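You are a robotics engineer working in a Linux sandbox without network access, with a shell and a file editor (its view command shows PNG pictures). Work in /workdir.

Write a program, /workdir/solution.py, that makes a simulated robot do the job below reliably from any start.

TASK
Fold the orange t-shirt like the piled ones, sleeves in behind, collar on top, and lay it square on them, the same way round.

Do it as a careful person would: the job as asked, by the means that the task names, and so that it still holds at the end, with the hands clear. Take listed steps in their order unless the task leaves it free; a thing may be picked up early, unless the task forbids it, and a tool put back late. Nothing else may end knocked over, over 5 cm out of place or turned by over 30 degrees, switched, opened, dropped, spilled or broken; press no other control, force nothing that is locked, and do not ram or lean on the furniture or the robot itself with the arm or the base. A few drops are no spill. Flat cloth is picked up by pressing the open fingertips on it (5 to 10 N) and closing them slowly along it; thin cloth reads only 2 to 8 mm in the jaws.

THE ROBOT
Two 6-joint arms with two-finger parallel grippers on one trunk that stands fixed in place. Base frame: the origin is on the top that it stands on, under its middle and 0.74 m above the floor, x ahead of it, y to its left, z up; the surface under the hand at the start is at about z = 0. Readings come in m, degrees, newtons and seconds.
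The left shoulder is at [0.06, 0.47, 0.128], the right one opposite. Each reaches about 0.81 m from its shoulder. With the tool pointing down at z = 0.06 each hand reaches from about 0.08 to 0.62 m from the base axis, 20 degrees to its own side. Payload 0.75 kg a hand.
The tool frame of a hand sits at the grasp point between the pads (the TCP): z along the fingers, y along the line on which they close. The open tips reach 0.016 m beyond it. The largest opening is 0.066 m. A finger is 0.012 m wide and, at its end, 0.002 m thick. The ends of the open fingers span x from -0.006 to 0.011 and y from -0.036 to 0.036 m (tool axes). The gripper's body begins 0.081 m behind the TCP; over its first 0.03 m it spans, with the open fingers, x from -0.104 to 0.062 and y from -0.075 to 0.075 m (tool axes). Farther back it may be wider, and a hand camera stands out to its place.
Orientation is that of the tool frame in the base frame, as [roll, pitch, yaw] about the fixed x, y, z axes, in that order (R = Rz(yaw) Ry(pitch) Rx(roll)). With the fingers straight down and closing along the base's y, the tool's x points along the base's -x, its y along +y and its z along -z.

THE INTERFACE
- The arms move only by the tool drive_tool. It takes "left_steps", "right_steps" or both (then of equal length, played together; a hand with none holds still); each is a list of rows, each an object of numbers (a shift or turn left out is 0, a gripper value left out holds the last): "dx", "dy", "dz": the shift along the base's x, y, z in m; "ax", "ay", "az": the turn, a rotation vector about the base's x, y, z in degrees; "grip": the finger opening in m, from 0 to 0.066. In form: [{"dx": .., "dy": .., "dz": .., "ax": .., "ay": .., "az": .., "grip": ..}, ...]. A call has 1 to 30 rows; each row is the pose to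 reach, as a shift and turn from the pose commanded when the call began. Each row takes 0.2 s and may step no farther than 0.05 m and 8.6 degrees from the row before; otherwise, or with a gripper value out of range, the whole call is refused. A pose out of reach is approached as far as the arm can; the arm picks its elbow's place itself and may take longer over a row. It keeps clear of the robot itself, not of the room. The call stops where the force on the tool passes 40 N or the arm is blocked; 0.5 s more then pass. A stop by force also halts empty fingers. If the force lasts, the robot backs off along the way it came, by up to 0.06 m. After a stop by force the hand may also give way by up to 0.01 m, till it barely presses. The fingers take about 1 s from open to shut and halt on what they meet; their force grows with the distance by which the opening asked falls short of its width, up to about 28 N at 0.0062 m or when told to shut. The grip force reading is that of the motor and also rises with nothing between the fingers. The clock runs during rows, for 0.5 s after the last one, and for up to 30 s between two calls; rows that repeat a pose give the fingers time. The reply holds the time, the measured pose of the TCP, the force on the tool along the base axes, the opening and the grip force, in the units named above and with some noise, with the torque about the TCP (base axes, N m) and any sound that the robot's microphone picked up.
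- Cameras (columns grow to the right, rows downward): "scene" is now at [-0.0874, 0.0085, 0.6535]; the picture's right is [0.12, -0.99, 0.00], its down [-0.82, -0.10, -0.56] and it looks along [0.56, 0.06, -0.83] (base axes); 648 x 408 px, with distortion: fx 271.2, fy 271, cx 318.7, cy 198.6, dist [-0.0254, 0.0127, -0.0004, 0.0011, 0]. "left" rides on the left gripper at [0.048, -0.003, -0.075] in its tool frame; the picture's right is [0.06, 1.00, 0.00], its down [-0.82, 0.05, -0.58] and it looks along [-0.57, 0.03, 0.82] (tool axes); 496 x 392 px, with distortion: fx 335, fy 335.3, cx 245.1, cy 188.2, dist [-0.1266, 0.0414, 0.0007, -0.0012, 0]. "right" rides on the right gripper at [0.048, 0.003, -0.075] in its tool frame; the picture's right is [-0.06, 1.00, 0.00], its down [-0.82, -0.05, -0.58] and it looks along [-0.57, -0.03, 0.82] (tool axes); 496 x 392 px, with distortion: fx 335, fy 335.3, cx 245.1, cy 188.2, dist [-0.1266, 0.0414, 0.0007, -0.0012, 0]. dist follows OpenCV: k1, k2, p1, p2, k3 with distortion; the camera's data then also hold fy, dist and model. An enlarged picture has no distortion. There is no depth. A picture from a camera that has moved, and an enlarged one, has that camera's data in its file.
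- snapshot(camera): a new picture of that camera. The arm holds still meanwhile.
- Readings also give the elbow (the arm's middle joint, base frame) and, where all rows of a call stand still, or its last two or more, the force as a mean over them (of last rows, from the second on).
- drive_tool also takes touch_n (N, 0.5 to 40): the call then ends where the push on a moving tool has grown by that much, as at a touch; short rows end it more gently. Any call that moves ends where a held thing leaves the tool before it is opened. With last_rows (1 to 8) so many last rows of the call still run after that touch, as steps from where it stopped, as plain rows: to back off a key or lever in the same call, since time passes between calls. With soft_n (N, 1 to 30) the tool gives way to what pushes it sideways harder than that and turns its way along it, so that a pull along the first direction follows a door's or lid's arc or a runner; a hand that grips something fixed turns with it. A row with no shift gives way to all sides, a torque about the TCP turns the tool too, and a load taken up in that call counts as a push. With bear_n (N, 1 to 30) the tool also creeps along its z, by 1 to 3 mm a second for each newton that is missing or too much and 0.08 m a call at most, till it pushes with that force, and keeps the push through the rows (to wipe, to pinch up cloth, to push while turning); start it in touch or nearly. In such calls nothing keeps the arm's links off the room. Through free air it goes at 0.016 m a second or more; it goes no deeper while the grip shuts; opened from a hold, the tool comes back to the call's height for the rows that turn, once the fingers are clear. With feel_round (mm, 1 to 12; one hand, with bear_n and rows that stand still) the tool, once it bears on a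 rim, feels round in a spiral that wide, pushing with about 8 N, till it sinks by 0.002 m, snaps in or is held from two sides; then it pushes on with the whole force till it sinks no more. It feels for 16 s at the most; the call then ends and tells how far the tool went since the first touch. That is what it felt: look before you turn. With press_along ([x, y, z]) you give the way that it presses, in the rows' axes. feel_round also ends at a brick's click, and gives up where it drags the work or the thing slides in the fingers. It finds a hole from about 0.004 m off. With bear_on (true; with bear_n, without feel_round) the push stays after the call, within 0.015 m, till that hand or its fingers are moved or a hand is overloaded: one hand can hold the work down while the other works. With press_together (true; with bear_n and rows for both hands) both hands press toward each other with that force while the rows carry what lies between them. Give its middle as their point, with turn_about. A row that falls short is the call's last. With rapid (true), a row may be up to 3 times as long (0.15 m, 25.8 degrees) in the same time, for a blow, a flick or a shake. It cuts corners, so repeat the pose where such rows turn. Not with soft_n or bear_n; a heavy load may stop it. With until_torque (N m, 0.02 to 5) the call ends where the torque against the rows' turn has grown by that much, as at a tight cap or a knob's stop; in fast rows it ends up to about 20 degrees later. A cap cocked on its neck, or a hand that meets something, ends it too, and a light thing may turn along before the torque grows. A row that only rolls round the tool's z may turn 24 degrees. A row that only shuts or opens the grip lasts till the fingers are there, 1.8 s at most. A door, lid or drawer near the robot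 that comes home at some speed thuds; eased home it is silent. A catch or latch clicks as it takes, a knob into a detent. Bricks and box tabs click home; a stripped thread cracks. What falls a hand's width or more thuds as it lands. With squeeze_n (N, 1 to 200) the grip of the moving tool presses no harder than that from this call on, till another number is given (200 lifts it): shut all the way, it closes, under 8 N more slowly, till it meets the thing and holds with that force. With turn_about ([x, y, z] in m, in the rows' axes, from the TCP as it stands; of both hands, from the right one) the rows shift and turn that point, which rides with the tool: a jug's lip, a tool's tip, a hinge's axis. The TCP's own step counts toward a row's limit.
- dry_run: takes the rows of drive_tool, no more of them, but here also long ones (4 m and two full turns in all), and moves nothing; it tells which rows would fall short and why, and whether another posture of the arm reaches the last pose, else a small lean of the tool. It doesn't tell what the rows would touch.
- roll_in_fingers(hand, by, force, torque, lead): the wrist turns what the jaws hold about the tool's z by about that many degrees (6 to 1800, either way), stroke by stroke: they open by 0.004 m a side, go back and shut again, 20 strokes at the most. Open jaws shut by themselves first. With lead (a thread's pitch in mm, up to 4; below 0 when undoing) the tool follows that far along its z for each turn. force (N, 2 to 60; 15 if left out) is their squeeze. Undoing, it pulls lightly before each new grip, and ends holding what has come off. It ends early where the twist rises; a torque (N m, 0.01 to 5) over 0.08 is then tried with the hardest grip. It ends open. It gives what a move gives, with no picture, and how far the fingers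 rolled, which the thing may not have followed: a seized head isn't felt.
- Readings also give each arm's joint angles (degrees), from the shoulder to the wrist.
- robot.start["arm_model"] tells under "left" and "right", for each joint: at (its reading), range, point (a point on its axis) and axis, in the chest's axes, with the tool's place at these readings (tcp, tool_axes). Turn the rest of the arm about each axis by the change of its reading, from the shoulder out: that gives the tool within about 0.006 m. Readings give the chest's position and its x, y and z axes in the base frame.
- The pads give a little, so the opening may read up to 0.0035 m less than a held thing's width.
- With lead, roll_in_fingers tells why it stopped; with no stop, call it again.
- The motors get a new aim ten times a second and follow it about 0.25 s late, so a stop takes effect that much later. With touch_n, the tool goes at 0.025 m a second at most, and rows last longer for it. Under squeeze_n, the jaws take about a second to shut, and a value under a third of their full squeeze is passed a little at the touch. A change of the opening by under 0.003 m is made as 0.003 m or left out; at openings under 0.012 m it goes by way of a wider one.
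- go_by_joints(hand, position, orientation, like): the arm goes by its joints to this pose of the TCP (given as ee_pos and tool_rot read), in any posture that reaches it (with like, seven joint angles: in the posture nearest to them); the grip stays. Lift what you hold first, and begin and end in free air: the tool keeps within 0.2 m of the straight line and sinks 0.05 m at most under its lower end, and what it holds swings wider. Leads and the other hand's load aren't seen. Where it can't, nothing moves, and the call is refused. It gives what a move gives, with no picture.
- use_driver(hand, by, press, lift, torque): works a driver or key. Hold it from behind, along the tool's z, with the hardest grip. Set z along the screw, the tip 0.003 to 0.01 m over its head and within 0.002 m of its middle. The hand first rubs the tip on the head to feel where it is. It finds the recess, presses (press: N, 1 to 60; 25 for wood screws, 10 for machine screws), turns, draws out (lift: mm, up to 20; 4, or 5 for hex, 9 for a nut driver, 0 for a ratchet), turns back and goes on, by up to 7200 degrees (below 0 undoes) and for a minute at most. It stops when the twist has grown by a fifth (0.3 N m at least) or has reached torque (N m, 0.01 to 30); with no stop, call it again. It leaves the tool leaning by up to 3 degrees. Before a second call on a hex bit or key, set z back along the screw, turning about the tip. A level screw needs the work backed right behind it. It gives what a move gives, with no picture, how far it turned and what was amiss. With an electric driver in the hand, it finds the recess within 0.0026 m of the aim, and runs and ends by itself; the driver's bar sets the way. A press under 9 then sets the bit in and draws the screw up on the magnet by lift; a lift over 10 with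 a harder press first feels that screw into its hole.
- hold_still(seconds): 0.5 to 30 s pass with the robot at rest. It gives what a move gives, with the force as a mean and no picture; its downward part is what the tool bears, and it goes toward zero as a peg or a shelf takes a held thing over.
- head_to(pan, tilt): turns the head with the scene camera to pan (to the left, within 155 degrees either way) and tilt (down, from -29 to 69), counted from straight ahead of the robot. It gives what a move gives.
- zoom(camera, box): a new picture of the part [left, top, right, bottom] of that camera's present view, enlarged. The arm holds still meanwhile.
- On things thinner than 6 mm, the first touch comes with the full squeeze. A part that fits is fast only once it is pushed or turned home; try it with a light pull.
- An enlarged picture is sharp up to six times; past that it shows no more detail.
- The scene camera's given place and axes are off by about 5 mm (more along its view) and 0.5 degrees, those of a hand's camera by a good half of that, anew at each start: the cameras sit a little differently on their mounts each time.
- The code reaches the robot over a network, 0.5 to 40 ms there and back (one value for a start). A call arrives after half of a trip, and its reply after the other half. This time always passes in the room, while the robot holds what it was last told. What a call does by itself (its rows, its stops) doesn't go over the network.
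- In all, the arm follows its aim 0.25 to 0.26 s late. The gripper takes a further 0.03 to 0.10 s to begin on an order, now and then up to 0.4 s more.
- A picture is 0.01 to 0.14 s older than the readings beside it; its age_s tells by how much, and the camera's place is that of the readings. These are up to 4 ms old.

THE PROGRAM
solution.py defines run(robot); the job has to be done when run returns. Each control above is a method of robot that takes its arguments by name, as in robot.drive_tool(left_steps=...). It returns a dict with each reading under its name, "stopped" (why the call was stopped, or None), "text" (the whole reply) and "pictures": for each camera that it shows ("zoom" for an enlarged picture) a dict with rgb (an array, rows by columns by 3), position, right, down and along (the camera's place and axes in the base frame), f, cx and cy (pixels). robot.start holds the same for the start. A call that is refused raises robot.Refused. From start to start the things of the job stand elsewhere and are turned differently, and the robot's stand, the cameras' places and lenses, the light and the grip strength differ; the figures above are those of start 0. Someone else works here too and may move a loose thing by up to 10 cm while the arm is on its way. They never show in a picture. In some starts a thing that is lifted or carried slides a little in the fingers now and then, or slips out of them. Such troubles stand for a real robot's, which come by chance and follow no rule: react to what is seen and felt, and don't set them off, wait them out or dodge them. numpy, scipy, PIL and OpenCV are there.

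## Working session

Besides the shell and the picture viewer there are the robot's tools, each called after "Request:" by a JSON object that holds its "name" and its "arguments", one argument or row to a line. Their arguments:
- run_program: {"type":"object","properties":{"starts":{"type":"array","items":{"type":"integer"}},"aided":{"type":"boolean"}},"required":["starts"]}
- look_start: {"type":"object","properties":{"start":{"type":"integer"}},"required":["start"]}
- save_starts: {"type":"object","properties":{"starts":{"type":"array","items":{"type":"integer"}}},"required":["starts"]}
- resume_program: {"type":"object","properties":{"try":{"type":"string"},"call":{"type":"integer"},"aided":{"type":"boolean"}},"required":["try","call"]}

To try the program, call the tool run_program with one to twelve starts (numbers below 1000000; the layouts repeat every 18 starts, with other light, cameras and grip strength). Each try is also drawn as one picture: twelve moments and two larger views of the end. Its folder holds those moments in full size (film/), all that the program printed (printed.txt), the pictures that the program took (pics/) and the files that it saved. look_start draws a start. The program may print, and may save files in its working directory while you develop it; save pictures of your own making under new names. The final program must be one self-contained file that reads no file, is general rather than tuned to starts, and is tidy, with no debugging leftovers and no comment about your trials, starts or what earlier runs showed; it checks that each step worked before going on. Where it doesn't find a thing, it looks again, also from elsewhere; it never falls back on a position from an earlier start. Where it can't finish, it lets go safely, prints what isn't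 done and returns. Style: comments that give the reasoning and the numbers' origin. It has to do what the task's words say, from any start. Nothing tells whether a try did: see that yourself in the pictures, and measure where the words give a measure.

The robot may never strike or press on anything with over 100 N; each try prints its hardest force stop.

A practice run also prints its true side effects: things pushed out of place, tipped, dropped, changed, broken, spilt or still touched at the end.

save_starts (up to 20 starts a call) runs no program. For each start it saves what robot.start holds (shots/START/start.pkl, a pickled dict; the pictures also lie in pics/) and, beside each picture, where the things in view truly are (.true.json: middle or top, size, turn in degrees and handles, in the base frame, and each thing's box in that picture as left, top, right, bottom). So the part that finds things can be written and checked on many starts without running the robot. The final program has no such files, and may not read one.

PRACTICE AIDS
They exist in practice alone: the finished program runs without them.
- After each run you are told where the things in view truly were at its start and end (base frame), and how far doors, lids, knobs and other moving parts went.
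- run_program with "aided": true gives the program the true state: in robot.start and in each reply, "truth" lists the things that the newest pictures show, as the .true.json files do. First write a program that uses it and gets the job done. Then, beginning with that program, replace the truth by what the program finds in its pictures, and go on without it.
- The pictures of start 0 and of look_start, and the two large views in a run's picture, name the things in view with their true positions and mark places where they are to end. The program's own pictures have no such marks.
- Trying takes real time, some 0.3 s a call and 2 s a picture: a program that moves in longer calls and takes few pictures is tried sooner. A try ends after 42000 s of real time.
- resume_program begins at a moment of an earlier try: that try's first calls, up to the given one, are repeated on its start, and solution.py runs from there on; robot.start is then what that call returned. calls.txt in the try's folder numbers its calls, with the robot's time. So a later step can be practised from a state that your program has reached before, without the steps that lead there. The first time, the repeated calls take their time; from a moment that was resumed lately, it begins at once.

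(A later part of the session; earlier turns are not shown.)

```bash
cd /workdir; sed -n 420,730p dev/sol.py; cat dev/rig.py
```

```text
    def grasp(self, grips):
        arms, force = self.arms, P['press']
        opening = max(g.deep for g in grips.values()) + 0.013
        for _ in range(3):
            poses = self.aim(grips, opening)
            for z in (0.03, 0.003):
                arms.follow([{h: tcp(at(xy, z + opening / 2 * np.radians(grips[h].tilt)), rot) for h, (xy, rot) in poses.items()}], speed=0.1)
            self.bear(grips, force, 4)
            for h in grips:
                self.picture(h)
            for width in (opening / 2, 0.0):
                arms.still(grips, [{'grip': width}], bear_n=force, press_along=PRESS_DOWN)
            weak = [h for h in grips if arms.last[h + '_gripper_force'] < 20]
            if weak:
                arms.still(weak, [{'grip': 0.0}])
            for h in grips:
                self.picture(h)
            grips = {h: g for h, g in grips.items() if arms.width(h) < 0.0008}
            if not grips:
                return
            note('  MISSED', list(grips))
            arms.follow([arms.shifted(grips, 0.04 * UP)])
            for g in grips.values():
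                g.tilt += 4
        raise Failed('missed')

    def carry(self, path, speed=0.2):
        if self.arms.follow(path, speed=speed):
            raise Failed(self.arms.last['stopped'])
        self.picture()

    def release(self, hands, sweep=None):
        arms = self.arms
        arms.still(hands, [{'grip': 0.035 if sweep is None else 0.02}])
        if sweep is not None:
            arms.follow([arms.shifted(hands, sweep)], speed=0.1)
            arms.follow([arms.shifted(hands, 0.06 * UP)], grip=0.035)
        else:
            arms.follow([{h: (arms.pos(h) - arms.rot(h).apply(0.05 * UP) + 0.02 * UP, None) for h in hands}], grip=0.035)

    def find_pile(self, top=PILE_TOP):
        near = np.array([0.4, -0.6]) if self.pile is None else self.pile.origin
        self.robot.head_to(pan=0.6 * azimuth(near), tilt=46)
        plan = Plan(self.picture(), top)
        mask = min(plan.blobs(), key=lambda b: np.linalg.norm(plan.xy[b].mean(0) - near))
        fit, share = fit_outline(PILED, plan.rim(mask, averted=True), range(-30, 31, 15), plan.xy[mask].mean(0))
        if self.pile is None or abs(wrap(fit.angle - self.pile.angle)) < 30:
            self.pile = fit
        note('pile', self.pile, share, getattr(self.robot, 'piles', ''))
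        self.robot.head_to(pan=0, tilt=50)
        return self.pile

    def shove(self, goal):
        arms, now = self.arms, self.pile
        turn = np.radians(wrap(goal.angle - now.angle))
        chord = now.local(goal.origin)
        way = unit(azimuth(chord) - np.degrees(turn) / 2)
        length = np.linalg.norm(chord) / np.sinc(turn / 2 / np.pi)
        axis = int(abs(way[1]) > abs(way[0]))
        normal = np.sign(way[axis]) * np.eye(2)[axis]
        along = np.array([normal[1], -normal[0]])
        depth = PILE_HALF[axis] + 0.006
        offset = (0.045 * turn / length - depth * (way @ along)) / (way @ normal)
        offset = np.clip(offset, 0.045 - PILE_HALF[1 - axis], PILE_HALF[1 - axis] - 0.045)
        note('  shove', now, goal, normal, offset)

        def pose(f, gap, z):
            frame = Frame(now.world(f * length * np.sinc(f * turn / 2 / np.pi) * unit(azimuth(way) + np.degrees(f * turn) / 2)), now.angle + np.degrees(f * turn))
            yaw = frame.angle + azimuth(normal)
            return {'right': arms.pose('right', at(frame.world(offset * along - (depth + gap) * normal), z), leaned(pointing(yaw), 10, yaw), (1000, 1))}
        arms.follow([{'right': (at(arms.pos('right'), max(0.14, arms.pos('right')[2])), None)}, pose(0, 0.03, 0.12), pose(0, 0.03, 0.008)], speed=0.24, grip=0.066)
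        self.bear(['right'], 4)
        z = arms.tip('right')[2]
        arms.follow([pose(f, 0, z) for f in np.linspace(0, 1, 6)], speed=0.1, bear_n=4, press_along=PRESS_DOWN)
        arms.follow([pose(1, 0.03, 0.02), pose(1, 0.04, 0.13)])
        self.pile = goal
        self.park(['right'])

    def move_pile(self, goal, top, near, turn):
        for _ in range(5):
            now = self.find_pile(top)
            way, angle = goal.origin - now.origin, wrap(goal.angle - now.angle)
            if np.linalg.norm(way) < near and abs(angle) < turn:
                return
            part = 0.55 if np.linalg.norm(way) > 0.3 else 1.0
            self.shove(Frame(now.origin + part * way, now.angle + part * angle))
        raise Failed('pile')

    def pinch(self, spot, yaw):
        arms = self.arms
        rot = arms.touching('left', spot, pointing(yaw))
        force = 2.0
        arms.follow([{'left': tcp(at(spot, 0.05), rot)}], speed=0.24, grip=0.04)
        for _ in range(4):
            arms.follow([{'left': tcp(at(spot, 0.013), rot)}], speed=0.1)
            self.bear(['left'], force, 6)
            for width in (0.02, 0.0):
                arms.still(['left'], [{'grip': width}])
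            self.picture('left')
            note('  pinch', force, arms.width('left'))
            if 0.001 < arms.width('left') < 0.0047:
                return
            force = force + 1 if arms.width('left') < 0.001 else max(1.5, force - 1)
            arms.still(['left'], [{'grip': 0.04}])
            arms.follow([arms.shifted(['left'], 0.02 * UP)])
        raise Failed('shoulder')

    def make_room(self):
        loose = self.loose_shirt()
        self.slide(loose, Frame((0.30, 0.02), -19), {'left': (0.037, 0.38), 'right': (0.035, 0.019)}, loose.angle)
        if self.pile.world(PILED)[:, 1].max() > -0.33:
            self.home = self.find_pile()
            self.move_pile(Frame(self.home.origin - (0, 0.14), self.home.angle), PILE_TOP, 0.05, 20)

    def first_side(self):
        arms, s = self.arms, P['s']
        loose = self.loose_shirt()
        edge = Frame(loose.origin, loose.angle - 59)
        if s > 0.13:
            self.grasp({'left': Grip(edge.world((s, 0)), -edge.y, pointing(edge.angle), edge.x, 0.028, 0.024)})
        elif s > 0:
            self.pinch(edge.world((s, 0.02)), edge.angle + 90)
        else:
            self.pinch(loose.world((0.008, 0.023)), loose.angle + 19)
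        flap = {'left': 0.055 + 0.83 * s if s else 0.045, 'right': 0.08}
        span = 0.596 - 0.55 * s if s else 0.6
        self.carry([arms.shifted(['left'], 0.06 * UP), {'left': (arms.pos('left') + [0, 0.12 + 0.9 * s, 0.15 + 0.4 * s], pointing(-80 if s > 0.13 else -40))}])
        self.grasp({'right': Grip(loose.world((0.045, -0.094)), unit(loose.angle - 96), pointing(loose.angle - 6), unit(loose.angle - 6))})
        fold = 0.165
        y = {'left': span - 0.3 + 0.25 * s, 'right': -0.3 + 0.25 * s}

        def tips(x, z, lean, slack=0.0, flipped=0.0):
            poses = {}
            for h in HANDS:
                f = min(flap[h], 0.08)
                tip = np.array([fold + x(f), y[h] * (1 - slack), z(f)]) + (flap[h] - f) * np.array([-np.sin(np.radians(lean)), 0, np.cos(np.radians(lean))])
                poses[h] = arms.pose(h, tip, pointing(-90 + (55 * flipped if h == 'left' and s > 0.13 else 0)), (1, 5))
            return poses

        def sheet(x, z, lean=0, slack=0.0):
            return tips(lambda f: x - f * np.sin(np.radians(lean)), lambda f: z + f * np.cos(np.radians(lean)), lean, slack)
        self.carry([arms.shifted(HANDS, 0.05 * UP), sheet(0.17, 0.19, slack=0.17), sheet(0.22, 0.32), sheet(0.32, 0.46), sheet(0.42 - 0.12 * s, 0.51 - 0.15 * s)])
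        self.robot.head_to(pan=0, tilt=25)
        self.picture()
        self.robot.head_to(pan=0, tilt=50)
        stop = P['stop']
        self.carry([sheet(0.385, 0.41, 5), sheet(0.09, 0.13, 25), tips(lambda f: 0.5 * stop - 0.008 - f, lambda f: stop, 30)])
        self.carry([tips(lambda f: 0.0, lambda f: max(0.9 * f + 0.005, 0.6 * stop), -5, flipped=0.2),
                    tips(lambda f: 0.6 * f, lambda f: 0.5 * f + 0.01, -52, flipped=0.65), tips(lambda f: f - 0.01, lambda f: 0.018, -90, flipped=1)])
        self.release(HANDS)
        self.park()

    def sleeve(self):
        arms = self.arms
        for end in (P['flip'], 0.05, None):
            shape = self.shape(90, straight=0.33)
            if shape.length < 0.64 or shape.area < 0.235:
                raise Failed('not flat')
            y, low, _ = shape.profile(1)
            lower = (y > y[0] + 0.04) & (y < y[0] + 0.36)
            fold = shape.high[0] * y + np.median((low - shape.high[0] * y)[lower])
            beyond = ndimage.uniform_filter1d(fold - low, 3) * (y > y[0] + 0.36)
            note('  sleeve sticks out', beyond.max(), 'at', shape.collar[1] - y[np.argmax(beyond)])
            if beyond.max() < 0.02 or end is None or P['s'] > 0.13:
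                return shape
            k = int(np.median(np.flatnonzero(beyond > 0.5 * beyond.max())))
            out, wish = -shape.outward(1), pointing(shape.frame.angle - 90)
            deep = float(np.clip(beyond[k] - 0.018, 0.014, 0.022))
            base = shape.frame.world((fold[k], y[k]))
            self.grasp({'left': Grip(base + beyond[k] * out, out, wish, deep=deep)})
            base = base + ((arms.tip('left')[:2] - base) @ shape.frame.y) * shape.frame.y
            tip = lambda x, z: {'left': arms.pose('left', at(base - x * out, z), wish)}
            self.carry([tip(-0.5 * beyond[k], 0.04), tip(0.25 * end, 0.03 + 0.4 * end), tip(0.72 * end, 0.03 + 0.25 * end), tip(end, 0.025)])
            self.release(['left'])
            self.park(['left'])

    def second_side(self, shape):
        arms, top, hem = self.arms, 'left', 'right'
        frame = shape.frame
        x, _, head = shape.profile(0)
        station = min(shape.collar[0] + P['far_u'], x[-1] - 0.025)
        near = np.abs(x - station + 0.01) < 0.025
        line = np.polyfit(x[near], head[near], 1)
        out = frame.angle + np.clip(90 + np.degrees(np.arctan(line[0])), 45, 65)
        yaws = {top: out - 90, hem: frame.angle + 90}
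        self.grasp({top: Grip(frame.world((station, np.polyval(line, station))), unit(out), pointing(yaws[top])),
                    hem: Grip(shape.edge_point(1, shape.end(1, False) + 0.018), shape.outward(1), pointing(yaws[hem]), -frame.y)})
        # the fold line: origin at its shoulder end
        y = shape.collar[1] - 0.04
        aim = {top: (shape.collar[0] - shape.side(-1, y)) / 2 + 0.21, hem: 0.28}
        ends = frame.world([(shape.side(-1, y) + aim[top], y), (shape.side(-1, shape.foot) + aim[hem], shape.foot)])
        line = Frame(ends[0], azimuth(ends[0] - ends[1]) - 90)
        held = {h: line.local(arms.tip(h)) for h in HANDS}
        turn = {top: 2 * wrap(line.angle - out), hem: 0.0}
        pull = {top: P['top_pull'], hem: 0.87}
        note('  flap', held, turn, aim)
        more = dict.fromkeys(HANDS, 0.0)

        def tips(across, up, f, z=0.018):
            place = lambda h: line.world((across * held[h][0] * (pull[h] if across < 0 else 1) - more[h], held[h][1]))
            return {h: arms.pose(h, at(place(h), z + up * held[h][0]), pointing(yaws[h] + f * turn[h]), (1, 1)) for h in HANDS}
        self.carry([tips(0.95, 0.15, 0.05), tips(0.55, 0.55, 0.25), tips(0, 0.8, 0.5), tips(-0.35, 0.45, 0.75), tips(-0.6, 0.13, 1)])
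        plan = Plan(self.picture(), 0.008)
        stations, widths = [], []
        for y in np.arange(-0.06, -0.62, -0.03):
            ends = [plan.edge(line.world((x, y)), side * line.x, 0.06, 0.09) for x, side in ((0, 1), (-0.28, -1))]
            if None not in ends:
                stations.append(y)
                widths.append(0.28 + sum(ends))
        note('  widths', np.round(stations, 2), np.round(widths, 3))
        if len(stations) >= 8:
            width = fit_line(np.array(stations), np.array(widths))
            for h, y in ((top, -0.06), (hem, -0.6)):
                more[h] = float(np.clip(2 * (np.polyval(width, y) + 0.004 - aim[h]), 0, 0.6 * held[h][0]))
        else:
            more = {h: 0.3 * held[h][0] for h in HANDS}
        note('  more', more)
        self.carry([tips(-0.6, 0, 1)])
        self.release(HANDS)
        self.park()

    def line_up(self):
        shape = self.shape(90)
        middle = lambda y: ((shape.side(1, y) + shape.side(-1, y)) / 2, y)
        now = Frame(shape.frame.world(middle(shape.foot)), shape.frame.angle)
        self.slide(now, Frame((0.305, -0.035), -4), {'left': (0, shape.length - 0.12), 'right': (0, 0.05)}, now.angle, 0.014,
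                   spread=float(np.clip(0.69 - shape.length, 0.005, 0.03)))

    def collar_line(self, plan, frame, guess, stations, reach):
        found = [plan.edge(frame.world((guess - np.interp(abs(u), *HEAD.T), u)), frame.x, reach, reach) for u in stations]
        found = [f for f in found if f is not None]
        note('  collar line', round(guess, 3), np.round(found, 3))
        return guess + np.median(found) if len(found) >= 3 else None

    def halve(self):
        arms = self.arms
        shape = self.shape(86)
        along, grips = shape.frame.y, {}
        wish = pointing(shape.frame.angle)
        for h, sign in zip(HANDS, (-1, 1)):
            y = shape.end(sign, False)
            grips[h] = Grip(shape.frame.world((shape.side(sign, y + 0.04) - sign * 0.022, y)), -along, wish, shape.outward(sign), 0.022, P['hem_deep'], 9)
        self.grasp(grips)
        frame = Frame((arms.tip('left') + arms.tip('right')) / 2, azimuth(along))
        side = {h: frame.local(arms.tip(h))[1] for h in HANDS}
        tips = lambda x, z, stiff=(1, 3): {h: arms.pose(h, at(frame.world((x, side[h])), z), wish, stiff) for h in HANDS}
        apex, back = P['apex'], -0.22 - frame.origin[1]
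        self.carry([tips(-0.01, 0.05), tips(0.6 * back, 0.5 * apex), tips(back, apex)])
        guess = back + 0.455 - (apex - 0.38) * 1.1
        collar = self.collar_line(Plan(self.picture(), 0.006), frame, guess, np.arange(-0.12, 0.121, 0.015), 0.1) or guess
        goal = collar - P['short']
        self.carry([tips(goal - 0.33, 0.33), tips(goal - 0.16, 0.19, (1, 2)), tips(goal - 0.035, 0.06, (1, 1))])
        seen = [self.collar_line(self.close_up(h, frame.world((collar, side[h]))), frame, collar, side[h] + np.sign(side[h]) * np.arange(-0.06, 0.011, 0.01), 0.04)
                for h in HANDS]
        goal = np.mean([c for c in seen if c is not None] or [collar]) - P['short']
        self.carry([tips(goal, 0.024, (1, 1))], 0.1)
        for h in HANDS:
            self.picture(h)
        self.release(HANDS, at(P['hem_sweep'] * along, 0.01) if P['hem_sweep'] else None)
        self.park()

    def aside(self):
        shape = self.shape(86, 0.012)
        self.slide(shape.frame, Frame((0.315, 0.262), 13), {'left': (0.06, 0.095), 'right': (-0.06, -0.12)}, shape.frame.angle, 0.022)

    def fetch(self):
        self.home = self.home or self.find_pile()
        self.move_pile(Frame((0.39, -0.165), np.clip(self.home.angle + 25, 10, 15)), PILE_TOP, 0.025, 8)

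    def place(self):
        arms, pile = self.arms, self.pile
        shape = self.shape(103, 0.012)
        frame, deep, margin = shape.frame, P['deep'], 0.028
        sign = {'left': 1, 'right': -1}
        # the motor sides face each other, so the hands lean apart
        wish = lambda h, angle, apart: leaned(pointing(angle + 90 + sign[h] * 90), apart, angle + 90 + sign[h] * 90)
        grips = {}
        for h in HANDS:
            y = shape.end(sign[h], False)
            grips[h] = Grip(frame.world((shape.side(sign[h], y + 0.04) - sign[h] * margin, y)), -frame.y, wish(h, frame.angle, 0 if h == 'left' else 24),
                            shape.outward(sign[h]), margin, deep, P['fold_tilt'])
        self.grasp(grips)
        start = Frame((arms.tip('left') + arms.tip('right')) / 2, frame.angle)
        span = np.linalg.norm(arms.tip('left') - arms.tip('right'))
        hang = shape.length - deep
        end = Frame(pile.world((-0.182 + deep - P['over'], 0)), pile.angle + 90)

        def tips(where, y, z, tilt=0.0):
            return {h: arms.pose(h, at(where.world((sign[h] * span / 2, y)), z), leaned(wish(h, where.angle, 12), tilt, where.angle - 90)) for h in HANDS}
        high = hang + PILE_TOP + 0.035
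        self.carry([tips(start, 0.01, 0.06), tips(start, 0.07, 0.24), tips(start, 0.1, high)])
        first, last = Frame(start.world((0, 0.1)), start.angle), Frame(end.world((0, -hang - P['beyond'])), end.angle)
        turn = wrap(last.angle - first.angle)
        self.carry([tips(Frame(first.origin + f * (last.origin - first.origin), first.angle + f * turn), 0, high) for f in (0.25, 0.5, 0.75, 1)], 0.15)
        over = lambda x, z, tilt=P['end_tilt']: tips(end, -x, PILE_TOP + z, tilt)
        self.carry([over(hang + P['beyond'] - 0.01, hang + 0.005), over(0.83 * hang, 0.9 * hang), over(0.52 * hang, 0.63 * hang)], 0.12)
        self.carry([over(0.2 * hang, 0.31 * hang), over(0.03, 0.06)], 0.12)
        for h in HANDS:
            self.picture(h)
        self.carry([over(0, 0.018)], 0.1)
        for h in HANDS:
            self.picture(h)
        self.release(HANDS, at(-P['sweep'] * pile.x, 0.006) if P['sweep'] else None)
        self.park()
        self.picture()
        self.robot.zoom(camera='scene', box=[280, 100, 520, 320])

    def restore(self):
        self.move_pile(self.home, 0.055, 0.022, 12)
import sys,os,time,traceback,numpy as np
sys.path.insert(0,'/workdir/dev')
def log(*a):
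    with open('log.txt','a') as f: print(*a,file=f)
def start_no(): return int(os.getcwd().split('start')[-1].split('_')[0])
class Spy:
    """logs every call"""
    def __init__(s,r): s._r=r; s.start=r.start; s.Refused=r.Refused; s.t0=time.time(); s.n=0; s.truth={}; s.piles=''
    def __getattr__(s,name):
        f=getattr(s._r,name)
        def g(**k):
            r=f(**k); s.n+=1
            for t in r.get('truth',[]): s.truth.setdefault(t['name'],t)
            if r.get('truth'): s.piles=[(t['centre'],t['yaw']+90) for t in r['truth'] if 'folded' in t['name']]
            who=[fr.name for fr in traceback.extract_stack()[-6:-1] if fr.name not in('drive','follow','still','run','<dictcomp>','<module>','picture')][-2:]
            if name=='drive_tool':
                hs=[h for h in('left','right') if h+'_steps' in k]
                log(f"{s.n:3d} {'.'.join(who):22s} t={r['t']} ({time.time()-s.t0:.0f}s)",' | '.join(f"{h[0].upper()} {np.round(np.array(r[h+'_ee_pos'])*1000).astype(int)} Fz {r[h+'_wrist_force'][2]} w {r[h+'_width']*1000:.1f}/{r[h+'_gripper_force']:.0f}" for h in hs),r['stopped'] or '')
                extra=[l for l in r['text'].split('\n') if l and not l.startswith(('t:','left_','right_','chest','head','stopped')) and 'joints allow' not in l and 'stops so far' not in l]
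                if extra: log('      >',' '.join(extra)[:260])
            elif name in('snapshot','zoom'): log(f"{s.n:3d}   [{k['camera'] if name=='snapshot' else 'zoom'}]")
            return r
        return g
```

```bash
cd /workdir; cat dev/sheet.py dev/grid.py dev/after.py dev/t2.py dev/mock.py; nproc; free -g
```

```text
import sys,glob,cv2,numpy as np
# sheet.py run [cols] [width] [filters...]
run=glob.glob(f'/workdir/runs/{sys.argv[1]}')[0]; cols=int(sys.argv[2]); w=int(sys.argv[3]); fl=sys.argv[4:]
fs=sorted(glob.glob(run+'/pics/*.png'))
def ok(f):
    b=f.split('/')[-1]; n=int(b.split('_')[0])
    if not fl: return n>0
    for a in fl:
        if '-' in a:
            lo,hi=a.split('-')
            if int(lo)<=n<=int(hi): return True
        elif a.isdigit():
            if n==int(a): return True
        elif a in b: return True
    return False
fs=[f for f in fs if ok(f)]
h=int(w*0.66); ims=[]
for f in fs:
    im=cv2.imread(f); s=min(w/im.shape[1],h/im.shape[0]); im=cv2.resize(im,None,fx=s,fy=s,interpolation=cv2.INTER_AREA)[:h,:w]
    im=cv2.copyMakeBorder(im,0,h-im.shape[0],0,w-im.shape[1],0); cv2.putText(im,f.split('/')[-1][:-4],(3,14),0,0.5,(255,0,0),2); ims.append(im)
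while len(ims)%cols: ims.append(np.zeros_like(ims[0]))
cv2.imwrite('/workdir/view/s.png',np.vstack([np.hstack(ims[i:i+cols]) for i in range(0,len(ims),cols)]))
import sys,glob,cv2,numpy as np,re
# grid.py runno width filter idx,idx,... [starts]: one row per start, chosen pictures (python indices among those matching filter)
no,w,fl=sys.argv[1],int(sys.argv[2]),sys.argv[3].split(','); idx=[int(i) for i in sys.argv[4].split(',')] if sys.argv[4]!='all' else None
runs=sorted(glob.glob(f'/workdir/runs/{no}_*'),key=lambda r:int(re.findall(r'start(\d+)',r)[0]))
if len(sys.argv)>5: runs=[r for r in runs if re.findall(r'start(\d+)',r)[0] in sys.argv[5].split(',')]
h=int(w*0.64); rows=[]
for r in runs:
    fs=[f for f in sorted(glob.glob(r+'/pics/*.png')) if any(a in f.split('/')[-1] for a in fl) and not f.split('/')[-1].startswith('000')]
    if idx: fs=[fs[i] if -len(fs)<=i<len(fs) else None for i in idx]
    ims=[]
    for f in fs:
        if f is None: ims.append(np.zeros((h,w,3),np.uint8)); continue
        im=cv2.imread(f); s=min(w/im.shape[1],h/im.shape[0]); im=cv2.resize(im,None,fx=s,fy=s,interpolation=cv2.INTER_AREA)[:h,:w]
        im=cv2.copyMakeBorder(im,0,h-im.shape[0],0,w-im.shape[1],0); cv2.putText(im,re.findall(r'start(\d+)',r)[0]+':'+f.split('/')[-1][:3],(3,14),0,0.5,(255,0,0),2); ims.append(im)
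    if ims: rows.append(np.hstack(ims))
W=max(r.shape[1] for r in rows)
cv2.imwrite('/workdir/view/g.png',np.vstack([cv2.copyMakeBorder(r,0,0,0,W-r.shape[1],0) for r in rows]))
import sys,glob,re
sys.path.insert(0,'/workdir/dev')
from util import *
# after.py runno starts|all cols res x0 x1 y0 y1 [which]: top views of the scene pictures that a Shape line follows
no=sys.argv[1]; runs=sorted(glob.glob(f'/workdir/runs/{no}_*'),key=lambda r:int(re.findall(r'start(\d+)',r)[0]))
if sys.argv[2]!='all': runs=[r for r in runs if re.findall(r'start(\d+)',r)[0] in sys.argv[2].split(',')]
cols=int(sys.argv[3]); res,x0,x1,y0,y1=map(float,sys.argv[4:9]); ims=[]
which=[int(i) for i in sys.argv[9].split(',')] if len(sys.argv)>9 else None
for r in runs:
    L=open(r+'/log.txt').read().split('\n'); fs=[f for f in sorted(glob.glob(r+'/pics/*_scene.png')) if not f.split('/')[-1].startswith('000')]
    k=-2 if no=='007' else -1; sel=[]
    for i,l in enumerate(L):
        if '[scene]' in l:
            k+=1
            if any(x.startswith(('Shape','SEE')) for x in L[i+1:i+2]): sel.append(fs[k])
    if which: sel=[sel[i] for i in which if -len(sel)<=i<len(sel)]
    for f in sel:
        im=top(load(f),0.006,(x0,x1),(y0,y1),res); cv2.putText(im,re.findall(r'start(\d+)',r)[0]+':'+f.split('/')[-1][:3],(30,34),0,0.6,(255,0,0),2); ims.append(im)
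while len(ims)%cols: ims.append(np.zeros_like(ims[0]))
cv2.imwrite('/workdir/view/t.png',np.vstack([np.hstack(ims[i:i+cols]) for i in range(0,len(ims),cols)]))
import sys; sys.path.insert(0,'/workdir/dev')
import mock,sol,rig; from sol import *
rig.log=print
half=np.array([(-0.143,-0.63),(0.2485,-0.63),(0.2485,-0.25),(0.31,-0.25),(0.373,-0.11),(0.214,0),(0.093,0.043),(0.077,0.06),(0.04,0.038),(-0.04,0.038),(-0.077,0.06),(-0.093,0.043),(-0.143,0.025)])
sleeve=np.array([(-0.1,0),(-0.2,-0.08),(-0.17,-0.22),(-0.1,-0.25)])
for v,pile in [(dict(),Frame((0.47,-0.68),-19)),(dict(s=0.06),Frame((0.34,-0.56),19)),(dict(s=0),Frame((0.44,-0.41),0))]:
    P.update(v); print('=====',v)
    m=mock.Mock(); job=Job(rig.Spy(m) if len(sys.argv)>1 else m); m.pile=[(pile.world(PILED),0.039)]
    m.polys=[(Frame((0.44,-0.22 if pile.origin[1]<-0.5 else -0.02),5).world(LOOSE),0.006)]
    old,olds=job.slide,job.shove
    def slide(now,goal,*a,**k):
        old(now,goal,*a,**k); m.polys=[(goal.world(now.local(m.polys[0][0])),0.006)]
    def shove(goal): olds(goal); m.pile=[(goal.world(PILED),m.pile[0][1])]
    job.slide,job.shove=slide,shove
    job.park(); job.find_pile(); job.make_room(); job.first_side(); print('-- second')
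    f=Frame((0.308,0.35),0); m.polys=[(f.world(half),0.006),(f.world(sleeve),0.006)]; job.sleeve(); m.polys.pop(); job.second_side(job.sleeve()); print('-- halve')
    m.polys=[(Frame((0.308,0.41),0).world(mock.strip(0.143,0.143,0.69)),0.006)]; job.line_up(); job.halve()
    m.polys=[(Frame((0.32,0.17),-4).world(mock.strip(0.143,0.143,0.36)),0.006)]
    for n in ('aside','fetch','place','restore'): print('--',n); getattr(job,n)(); m.pile=[(m.pile[0][0],0.055 if n=='place' else 0.039)]
    print('t',m.t)
import sys,pickle,numpy as np,cv2
sys.path.insert(0,'/workdir/dev')
from scipy.spatial.transform import Rotation as Rot
def ik(sh,p,R):
    w=p-R.apply([0,0,0.2])-sh; az=np.arctan2(w[1],w[0]); r=np.hypot(w[0],w[1]); d=np.linalg.norm(w); a,b=0.306,0.30
    if d>a+b-0.005: return 'far %.3f'%d
    el=np.degrees(np.pi-np.arccos((a*a+b*b-d*d)/(2*a*b))); up=np.arctan2(w[2],r)+np.arccos((a*a+d*d-b*b)/(2*a*d))
    j2=90-np.degrees(up)-10   # from vertical, approx offset
    fa=up-np.radians(el); f=np.array([np.cos(az)*np.cos(fa),np.sin(az)*np.cos(fa),np.sin(fa)]); z=R.apply([0,0,1])
    j6=np.degrees(np.arccos(np.clip(f@z,-1,1)))
    side=np.array([-np.sin(az),np.cos(az),0]); n=np.cross(f,z); n/=np.linalg.norm(n)+1e-9
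    j5=np.degrees(np.arctan2(np.cross(side,n)@f,side@n)); y=R.apply([0,1,0]); j7=np.degrees(np.arctan2(np.cross(n,y)@z,n@y))
    out=[]
    if j6>120: out.append('pitch %.0f'%j6)
    if j6<15: out.append('wrist straight %.0f'%j6)
    if abs(j7)>160: out.append('roll %.0f'%j7)
    if abs(j5)>120: out.append('j5 %.0f'%j5)
    if j2<-70 or el>165: out.append('j2 %.0f el %.0f'%(j2,el))
    return ' '.join(out)
BALLS=np.array([(-0.09,0,-0.112,0.03),(-0.05,0,-0.13,0.018),(0.05,0,-0.078,0.014)]+[(x,y,-0.093,0.018) for x in(-0.02,0.02) for y in(-0.06,-0.03,0,0.03,0.06)]+[(0,0,z,0.032) for z in(-0.13,-0.165,-0.2)]+[(0,0,-0.04,0.022)])
def balls(sh,p,R):
    w=p-R.apply([0,0,0.2])-sh; az=np.arctan2(w[1],w[0]); r=np.hypot(w[0],w[1]); d=min(np.linalg.norm(w),0.6); a,b=0.306,0.30
    up=np.arctan2(w[2],r)+np.arccos((a*a+d*d-b*b)/(2*a*d)); el=a*np.array([np.cos(az)*np.cos(up),np.sin(az)*np.cos(up),np.sin(up)])
    arm=[(*(sh+el+(w-el)*f),0.035) for f in np.linspace(0,1,8)]
    return np.vstack([np.c_[p+R.apply(BALLS[:,:3]),BALLS[:,3]],arm])
class Mock:
    class Refused(Exception): pass
    def __init__(s,n=8):
        s.start=pickle.load(open(f'/workdir/shots/{n}/start.pkl','rb')); s.t=0; s.polys=[]
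        s.p={h:np.array(s.start[h+'_ee_pos']) for h in('left','right')}; s.R={h:Rot.from_euler('xyz',s.start[h+'_tool_rot'],degrees=True) for h in s.p}
        s.w=dict.fromkeys(s.p,0.066); s.f=dict.fromkeys(s.p,0); s.head=(0,50)
    def reply(s):
        r=dict(stopped=None,text='',t=round(s.t,1))
        for h in s.p: r.update({h+'_ee_pos':s.p[h].copy(),h+'_tool_rot':s.R[h].as_euler('xyz',degrees=True),h+'_width':s.w[h],h+'_gripper_force':28,h+'_wrist_force':[0,0,s.f[h]]})
        return r
    def head_to(s,pan,tilt): s.head=(pan,tilt); s.t+=1; return s.reply()
    def zoom(s,**k): return s.reply()
    def hold_still(s,seconds): s.t+=seconds; return s.reply()
    def drive_tool(s,**k):
        import traceback
        who='.'.join([f.name for f in traceback.extract_stack()[-6:-1] if f.name not in('drive','follow','still','<module>')][-2:])
        SH={h:np.array([0.06,0.47 if h=='left' else -0.47,0.128]) for h in s.p}
        base={h:(s.p[h],s.R[h]) for h in s.p}; hs=[h for h in s.p if k.get(h+'_steps')]; n=len(k[hs[0]+'_steps']); assert n<=30
        bad={h:[] for h in s.p}; gap=(9,); pole=(9,); low=(9,)
        for i in range(n):
            for h in hs:
                r=k[h+'_steps'][i]; p0,R0=base[h]
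                p=p0+[r.get(a,0) for a in('dx','dy','dz')]; R=Rot.from_rotvec([r.get(a,0) for a in('ax','ay','az')],degrees=True)*R0
                assert np.linalg.norm(p-s.p[h])<=0.05 and np.degrees((R*s.R[h].inv()).magnitude())<=8.6
                s.p[h],s.R[h]=p,R
                if 'grip' in r: assert 0<=r['grip']<=0.066; s.w[h]=max(r['grip'],0.0025)
                e=ik(SH[h],p,R)
                if e: bad[h].append(f'{p.round(2)} {e}')
                s.f[h]=k.get('bear_n',0)
            B={h:balls(SH[h],s.p[h],s.R[h]) for h in s.p}; L,R_=B['left'],B['right']
            d=np.linalg.norm(L[:,None,:3]-R_[None,:,:3],axis=-1)-L[:,None,3]-R_[None,:,3]
            gap=min(gap,(round(d.min(),3),np.unravel_index(d.argmin(),d.shape),tuple(s.p['left'].round(2)),tuple(s.p['right'].round(2))))
            for h in hs:
                d=np.hypot(B[h][:,0],B[h][:,1])-B[h][:,3]-np.where(B[h][:,2]<0.12,0.055,0.03); pole=min(pole,(round(d.min(),3),h,int(d.argmin()),tuple(s.p[h].round(2))))
                d=B[h][:13,2]-B[h][:13,3]; low=min(low,(round(d.min(),3),h,int(d.argmin()),tuple(s.p[h].round(2))))
        f=lambda t:str(t).replace('np.float64','').replace('np.int64','')
        for h in hs:
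            if bad[h]: print('   !!',who,h,len(bad[h]),bad[h][0],'...',bad[h][-1])
        if gap[0]<0.035: print('   !! gap',who,f(gap))
        if pole[0]<0.03: print('   !! pole',who,f(pole))
        if low[0]<0.03: print('   !! low',who,f(low))
        s.t+=0.5+0.2*n; return s.reply()
    def snapshot(s,camera):
        c=dict(s.start['pictures'][camera])
        if camera=='scene':
            R=Rot.from_euler('ZY',s.head,degrees=True); c.update(along=R.apply([1,0,0]),right=R.apply([0,-1,0]),down=R.apply([0,0,-1]))
        else:
            R=s.R[camera]; c.update(position=s.p[camera]+R.apply([0.048,0,-0.075]),right=R.apply([0,1,0]),down=R.apply([-0.819,0,-0.574]),along=R.apply([-0.574,0,0.819]))
        c.pop('dist'); H,W=c['rgb'].shape[:2]; u,v=np.meshgrid(np.arange(W),np.arange(H))
        d=c['along']+((u-c['cx'])/c['f'])[...,None]*c['right']+((v-c['cy'])/c['fy'])[...,None]*c['down']
        im=np.full((H,W,3),200,np.uint8)
        for poly,z in s.polys+getattr(s,'pile',[]):
            m=np.zeros((2400,2400),np.uint8); cv2.fillPoly(m,[((np.array(poly)+1.2)*1000).astype(np.int32)],1)
            t=(z-c['position'][2])/np.minimum(d[...,2],-1e-3); q=np.clip(((c['position']+t[...,None]*d)[...,:2]+1.2)*1000,0,2399).astype(int)
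            im[m[q[...,1],q[...,0]]>0]=(200,100,52)
        c['rgb']=im; r=s.reply(); r['pictures']={camera:c}; return r
def strip(w0,w1,L):
    "x across, y to the collar (0 at the tips)"
    return np.array([(-w0,-L),(w1,-L),(w1,-0.036),(0.093,-0.017),(0.077,0),(0.04,-0.022),(-0.04,-0.022),(-0.077,0),(-0.093,-0.017),(-w0,-0.036)])
2
               total        used        free      shared  buff/cache   available
Mem:               3           0           3           0           0           3
Swap:              0           0           0
```

```bash
cd /workdir; for s in 17; do echo == $s; grep -v '^      >' runs/012_start$s/log.txt | sed -n '/aside/,$p' | cut -c1-190 | head -150; done
```

```text
== 17
111 aside.slide            t=144.5 (3498s) L [392  64  76] Fz -0.9 w 11.8/0 | R [ 268 -163   83] Fz 0.8 w 12.2/0 
112 aside.slide            t=145.5 (3505s) L [396  60  44] Fz 0.8 w 11.8/0 | R [ 275 -147   43] Fz 2.0 w 12.2/0 
113 slide.bear             t=147.0 (3538s) L [395  59  32] Fz 1.3 w 11.8/0 | R [ 275 -147   36] Fz 1.3 w 12.2/0 
114 slide.bear             t=148.1 (3563s) L [395  60  27] Fz 1.7 w 11.8/1 | R [ 275 -147   32] Fz 0.5 w 12.2/0 
115 slide.bear             t=149.2 (3589s) L [396  59  25] Fz 2.0 w 11.8/0 | R [ 275 -147   29] Fz 1.2 w 12.2/0 
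116 slide.bear             t=150.4 (3615s) L [396  59  25] Fz 3.8 w 11.8/0 | R [ 275 -146   26] Fz 2.1 w 12.2/0 
117 aside.slide            t=153.3 (3680s) L [356 363  25] Fz 3.2 w 11.8/0 | R [291 129  34] Fz 7.6 w 12.2/0 
118 slide.park             t=157.2 (3704s) L [240 561 299] Fz -0.3 w 11.8/0 | R [ 232 -553  291] Fz -2.3 w 12.2/0 
120   [scene]
pile Frame([ 0.343 -0.626], -18.6) 1.0 [([0.344, -0.62, 0.029], -18.0), ([0.355, -0.623, 0.009], -21.0)]
123   [scene]
pile Frame([ 0.343 -0.626], -18.6) 1.0 [([0.344, -0.62, 0.029], -18.0), ([0.355, -0.623, 0.009], -21.0)]
  shove Frame([ 0.343 -0.626], -18.6) Frame([ 0.369 -0.372], -2.9) [0. 1.] 0.06135744850198359
125 move_pile.shove        t=167.2 (3725s) R [ 343 -820   30] Fz 0.7 w 66.1/0 
126 shove.bear             t=168.7 (3728s) R [ 344 -820   20] Fz 5.2 w 65.7/0 
127 move_pile.shove        t=172.7 (3741s) R [ 422 -541   20] Fz 4.7 w 65.7/0 
128 move_pile.shove        t=174.0 (3744s) R [ 422 -550  136] Fz -1.5 w 66.1/0 
129 shove.park             t=177.2 (3750s) R [ 245 -561  307] Fz -1.3 w 66.1/0 
131   [scene]
pile Frame([ 0.363 -0.387], 3.2) 1.0 [([0.361, -0.384, 0.029], 4.0), ([0.377, -0.384, 0.009], 2.0)]
  shove Frame([ 0.363 -0.387], 3.2) Frame([ 0.39  -0.165], 10.0) [0. 1.] -0.011670590382400106
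133 move_pile.shove        t=183.9 (3764s) R [ 358 -571   31] Fz 1.3 w 66.1/0 
134 shove.bear             t=185.4 (3768s) R [ 358 -570   22] Fz 1.8 w 66.1/0 
135 shove.bear             t=186.5 (3770s) R [ 359 -571   19] Fz 8.3 w 65.4/0 
136 shove.bear             t=187.6 (3772s) R [ 359 -571   19] Fz 9.2 w 65.4/0 
137 shove.bear             t=188.8 (3775s) R [ 358 -571   19] Fz 3.6 w 66.1/0 
138 move_pile.shove        t=192.7 (3790s) R [ 407 -329   20] Fz 2.4 w 65.7/0 
139 move_pile.shove        t=194.0 (3794s) R [ 409 -342  134] Fz -1.2 w 66.1/0 
140 shove.park             t=197.4 (3802s) R [ 246 -560  308] Fz -1.2 w 66.1/0 
142   [scene]
pile Frame([ 0.342 -0.183], 13.2) 1.0 []
  shove Frame([ 0.342 -0.183], 13.2) Frame([ 0.39  -0.165], 10.0) [1. 0.] -0.02025988318481051
144 move_pile.shove        t=203.1 (3816s) R [ 114 -217   32] Fz 0.2 w 66.1/0 
145 shove.bear             t=204.6 (3819s) R [ 113 -218   24] Fz 1.8 w 66.1/0 
146 shove.bear             t=205.7 (3822s) R [ 113 -217   22] Fz 17.6 w 64.6/0 
147 shove.bear             t=206.9 (3824s) R [ 113 -218   22] Fz -0.7 w 66.1/0 
148 shove.bear             t=208.0 (3827s) R [ 113 -217   22] Fz 5.3 w 65.7/0 
149 move_pile.shove        t=209.2 (3830s) R [ 123 -210   23] Fz 6.2 w 65.4/0 stopped in row 4 (right hand): the force on the tool passed its limit at 40 N (the readings are from after the s
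150 move_pile.shove        t=210.7 (3836s) R [ 155 -187  139] Fz -0.3 w 66.1/0 
151 shove.park             t=213.2 (3841s) R [ 239 -554  308] Fz -1.3 w 66.1/0 
153   [scene]
pile Frame([ 0.364 -0.175], 11.5) 0.9808306709265175 []
  shove Frame([ 0.364 -0.175], 11.5) Frame([ 0.39  -0.165], 10.0) [1. 0.] -0.0054282850594170725
155 move_pile.shove        t=219.0 (3855s) R [ 143 -219   25] Fz 1.9 w 66.1/0 
156 shove.bear             t=220.5 (3857s) R [ 143 -219   22] Fz 9.5 w 65.4/0 
157 shove.bear             t=221.6 (3860s) R [ 143 -219   22] Fz 0.3 w 66.1/0 
158 shove.bear             t=222.8 (3862s) R [ 143 -219   22] Fz 10.4 w 65.4/0 
159 shove.bear             t=223.9 (3865s) R [ 143 -219   22] Fz 4.5 w 65.7/0 
160 move_pile.shove        t=225.2 (3870s) R [ 156 -209   22] Fz 2.2 w 65.7/0 stopped in row 4 (right hand): the force on the tool passed its limit at 40 N (the readings are from after the s
161 move_pile.shove        t=226.6 (3872s) R [ 156 -207  139] Fz -0.8 w 66.1/0 
162 shove.park             t=229.1 (3878s) R [ 237 -554  307] Fz -1.4 w 66.1/0 
164   [scene]
pile Frame([ 0.371 -0.173], 12.0) 0.9838709677419355 []
166   [scene]
Shape Frame([0.319 0.257], 13.6) length 0.358 widths 0.302 0.289 collar->low 0.153 ->high 0.149 notch 0.019 area 0.101
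167 grasp.aim              t=236.9 (3898s) L [481 105 147] Fz -1.9 w 53.2/0 | R [156  24 138] Fz 0.2 w 52.8/0 
168   [left]
169   [right]
170 grasp.aim              t=237.9 (3902s) L [482 125  55] Fz -0.8 w 53.2/0 | R [189  55  52] Fz 0.2 w 52.8/0 
171   [left]
  aim left far -0.004 near -0.004 tilt -0.0 along 0.019
172   [right]
  aim right far -0.02 near -0.015 tilt -2.9 along None
173 place.grasp            t=239.1 (3917s) L [460 128  40] Fz 0.2 w 53.2/0 | R [231  87  50] Fz 0.6 w 52.8/0 
174 place.grasp            t=240.1 (3935s) L [459 128  25] Fz -0.2 w 53.2/1 | R [230  93  32] Fz 10.0 w 53.6/1 
175 grasp.bear             t=241.4 (3963s) L [460 127  21] Fz 5.4 w 52.8/0 | R [230  93  32] Fz 6.8 w 53.6/1 
176   [left]
177   [right]
178 place.grasp            t=243.6 (4019s) L [460 128  20] Fz 6.5 w 26.2/3 | R [231  94  29] Fz 7.2 w 25.8/0 
179 place.grasp            t=245.1 (4063s) L [462 127  22] Fz 8.2 w 7.2/16 | R [232  97  30] Fz 8.5 w 6.8/16 
180 place.grasp            t=245.8 (4088s) L [462 127  22] Fz 7.6 w 7.2/16 | R [232  97  30] Fz 9.1 w 6.8/17 
181   [left]
182   [right]
183 place.carry            t=249.2 (4185s) L [440 242 393] Fz -2.4 w 6.5/15 | R [230 172 363] Fz -0.7 w 6.5/16 
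184   [scene]
185 place.carry            t=254.7 (4481s) L [517 -16 392] Fz -1.6 w 6.5/14 | R [ 565 -246  423] Fz -3.3 w 6.5/16 
186   [scene]
187 place.carry            t=258.0 (4609s) L [354 -53 258] Fz -1.6 w 6.1/14 | R [ 409 -285  255] Fz 0.5 w 6.5/16 
188   [scene]
189 place.carry            t=260.6 (4704s) L [232 -80 119] Fz 1.2 w 6.1/13 | R [ 276 -314  120] Fz 0.0 w 6.5/15 
190   [scene]
191   [left]
192   [right]
193 place.carry            t=261.9 (4790s) L [202 -90  73] Fz 2.3 w 6.1/14 | R [ 249 -318   75] Fz 3.8 w 6.5/16 
194   [scene]
195   [left]
196   [right]
197 place.release          t=263.6 (4880s) L [197 -90  72] Fz 0.9 w 20.1/0 | R [ 247 -319   73] Fz 1.0 w 17.9/0 
198 place.release          t=265.2 (4939s) L [160 -96  74] Fz 0.4 w 20.1/0 | R [ 215 -326   79] Fz -0.4 w 17.9/0 
199 place.release          t=266.2 (4983s) L [162 -98 125] Fz -1.2 w 35.0/0 | R [ 211 -329  134] Fz -1.3 w 35.0/0 
200 place.park             t=269.9 (4994s) L [236 559 312] Fz -1.4 w 35.0/0 | R [ 242 -558  303] Fz -1.5 w 35.0/0 
201   [scene]
202   [zoom]
204   [scene]
pile Frame([ 0.393 -0.196], 10.8) 0.817910447761194 []
  shove Frame([ 0.393 -0.196], 10.8) Frame([ 0.365 -0.432], -5.4) [-0. -1.] -0.07829001133551262
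206 move_pile.shove        t=277.0 (5053s) R [421   6  39] Fz 11.8 w 65.7/0 
207 shove.bear             t=278.5 (5138s) R [424  -2  36] Fz 4.8 w 65.7/0 
208 move_pile.shove        t=282.6 (5327s) R [ 479 -295   22] Fz 3.3 w 63.5/0 
209 move_pile.shove        t=284.1 (5383s) R [ 449 -255  126] Fz -0.8 w 66.1/0 
210 shove.park             t=287.3 (5472s) R [ 243 -557  315] Fz -0.9 w 66.1/0 
212   [scene]
pile Frame([ 0.365 -0.432], -5.4) 0.6891495601173021 [([0.336, -0.401, 0.025], -47.0), ([0.331, -0.392, 0.009], -44.0)]
  shove Frame([ 0.365 -0.432], -5.4) Frame([ 0.343 -0.626], -18.6) [-0. -1.] -0.03940527744081371
214 move_pile.shove        t=294.2 (5651s) R [ 427 -246   41] Fz 15.4 w 64.2/0 
215 shove.bear             t=295.7 (5705s) R [ 423 -249   36] Fz 2.4 w 64.6/0 
216 move_pile.shove        t=299.7 (5863s) R [ 426 -489   58] Fz 6.9 w 65.7/0 
217 move_pile.shove        t=301.0 (5892s) R [ 437 -471  135] Fz -1.4 w 66.1/0 
218 shove.park             t=304.5 (5902s) R [ 246 -556  308] Fz -1.6 w 66.1/0 
220   [scene]
pile Frame([ 0.343 -0.626], -18.6) 0.5609756097560976 [([0.333, -0.414, 0.028], -51.0), ([0.331, -0.399, 0.009], -46.0)]
```

```bash
cd /workdir; ls runs/012_start17 runs/012_start17/pics | tr '\n' ' '; python dev/sheet.py 012_start17 4 480 scene zoom; python - <<'E'
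import glob
print([f.split('/')[-1] for f in sorted(glob.glob('/workdir/runs/012_start17/pics/*.png'))])
E
```

```text
runs/012_start17: calls.txt film film.png log.txt pics printed.txt solution.py  runs/012_start17/pics: 000_left.json 000_left.png 000_right.json 000_right.png 000_scene.json 000_scene.png 003_scene.json 003_scene.png 005_scene.json 005_scene.png 013_scene.json 013_scene.png 021_left.json 021_left.png 023_scene.json 023_scene.png 025_right.json 025_right.png 027_right.json 027_right.png 032_right.json 032_right.png 037_right.json 037_right.png 040_scene.json 040_scene.png 042_scene.json 042_scene.png 046_scene.json 046_scene.png 048_scene.json 048_scene.png 053_scene.json 053_scene.png 055_left.json 055_left.png 056_right.json 056_right.png 058_left.json 058_left.png 059_right.json 059_right.png 065_left.json 065_left.png 066_right.json 066_right.png 071_left.json 071_left.png 072_right.json 072_right.png 075_scene.json 075_scene.png 076_scene.json 076_scene.png 078_scene.json 078_scene.png 083_scene.json 083_scene.png 093_scene.json 093_scene.png 095_left.json 095_left.png 096_right.json 096_right.png 098_left.json 098_left.png 099_right.json 099_right.png 106_left.json 106_left.png 107_right.json 107_right.png 111_left.json 111_left.png 112_right.json 112_right.png 114_scene.json 114_scene.png 115_scene.json 115_scene.png 117_scene.json 117_scene.png 118_left.json 118_left.png 119_right.json 119_right.png 121_scene.json 121_scene.png 122_left.json 122_left.png 123_right.json 123_right.png 127_scene.json 127_scene.png 139_scene.json 139_scene.png 142_scene.json 142_scene.png 151_scene.json 151_scene.png 163_scene.json 163_scene.png 175_scene.json 175_scene.png 187_scene.json 187_scene.png 189_scene.json 189_scene.png 191_left.json 191_left.png 192_right.json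 192_right.png 194_left.json 194_left.png 195_right.json 195_right.png 199_left.json 199_left.png 200_right.json 200_right.png 205_left.json 205_left.png 206_right.json 206_right.png 208_scene.json 208_scene.png 210_scene.json 210_scene.png 212_scene.json 212_scene.png 214_scene.json 214_scene.png 215_left.json 215_left.png 216_right.json 216_right.png 218_scene.json 218_scene.png 219_left.json 219_left.png 220_right.json 220_right.png 225_scene.json 225_scene.png 226_zoom.json 226_zoom.png 228_scene.json 228_scene.png 237_scene.json 237_scene.png 246_scene.json 246_scene.png ['000_left.png', '000_right.png', '000_scene.png', '003_scene.png', '005_scene.png', '013_scene.png', '021_left.png', '023_scene.png', '025_right.png', '027_right.png', '032_right.png', '037_right.png', '040_scene.png', '042_scene.png', '046_scene.png', '048_scene.png', '053_scene.png', '055_left.png', '056_right.png', '058_left.png', '059_right.png', '065_left.png', '066_right.png', '071_left.png', '072_right.png', '075_scene.png', '076_scene.png', '078_scene.png', '083_scene.png', '093_scene.png', '095_left.png', '096_right.png', '098_left.png', '099_right.png', '106_left.png', '107_right.png', '111_left.png', '112_right.png', '114_scene.png', '115_scene.png', '117_scene.png', '118_left.png', '119_right.png', '121_scene.png', '122_left.png', '123_right.png', '127_scene.png', '139_scene.png', '142_scene.png', '151_scene.png', '163_scene.png', '175_scene.png', '187_scene.png', '189_scene.png', '191_left.png', '192_right.png', '194_left.png', '195_right.png', '199_left.png', '200_right.png', '205_left.png', '206_right.png', '208_scene.png', '210_scene.png', '212_scene.png', '214_scene.png', '215_left.png', '216_right.png', '218_scene.png', '219_left.png', '220_right.png', '225_scene.png', '226_zoom.png',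 '228_scene.png', '237_scene.png', '246_scene.png']
```

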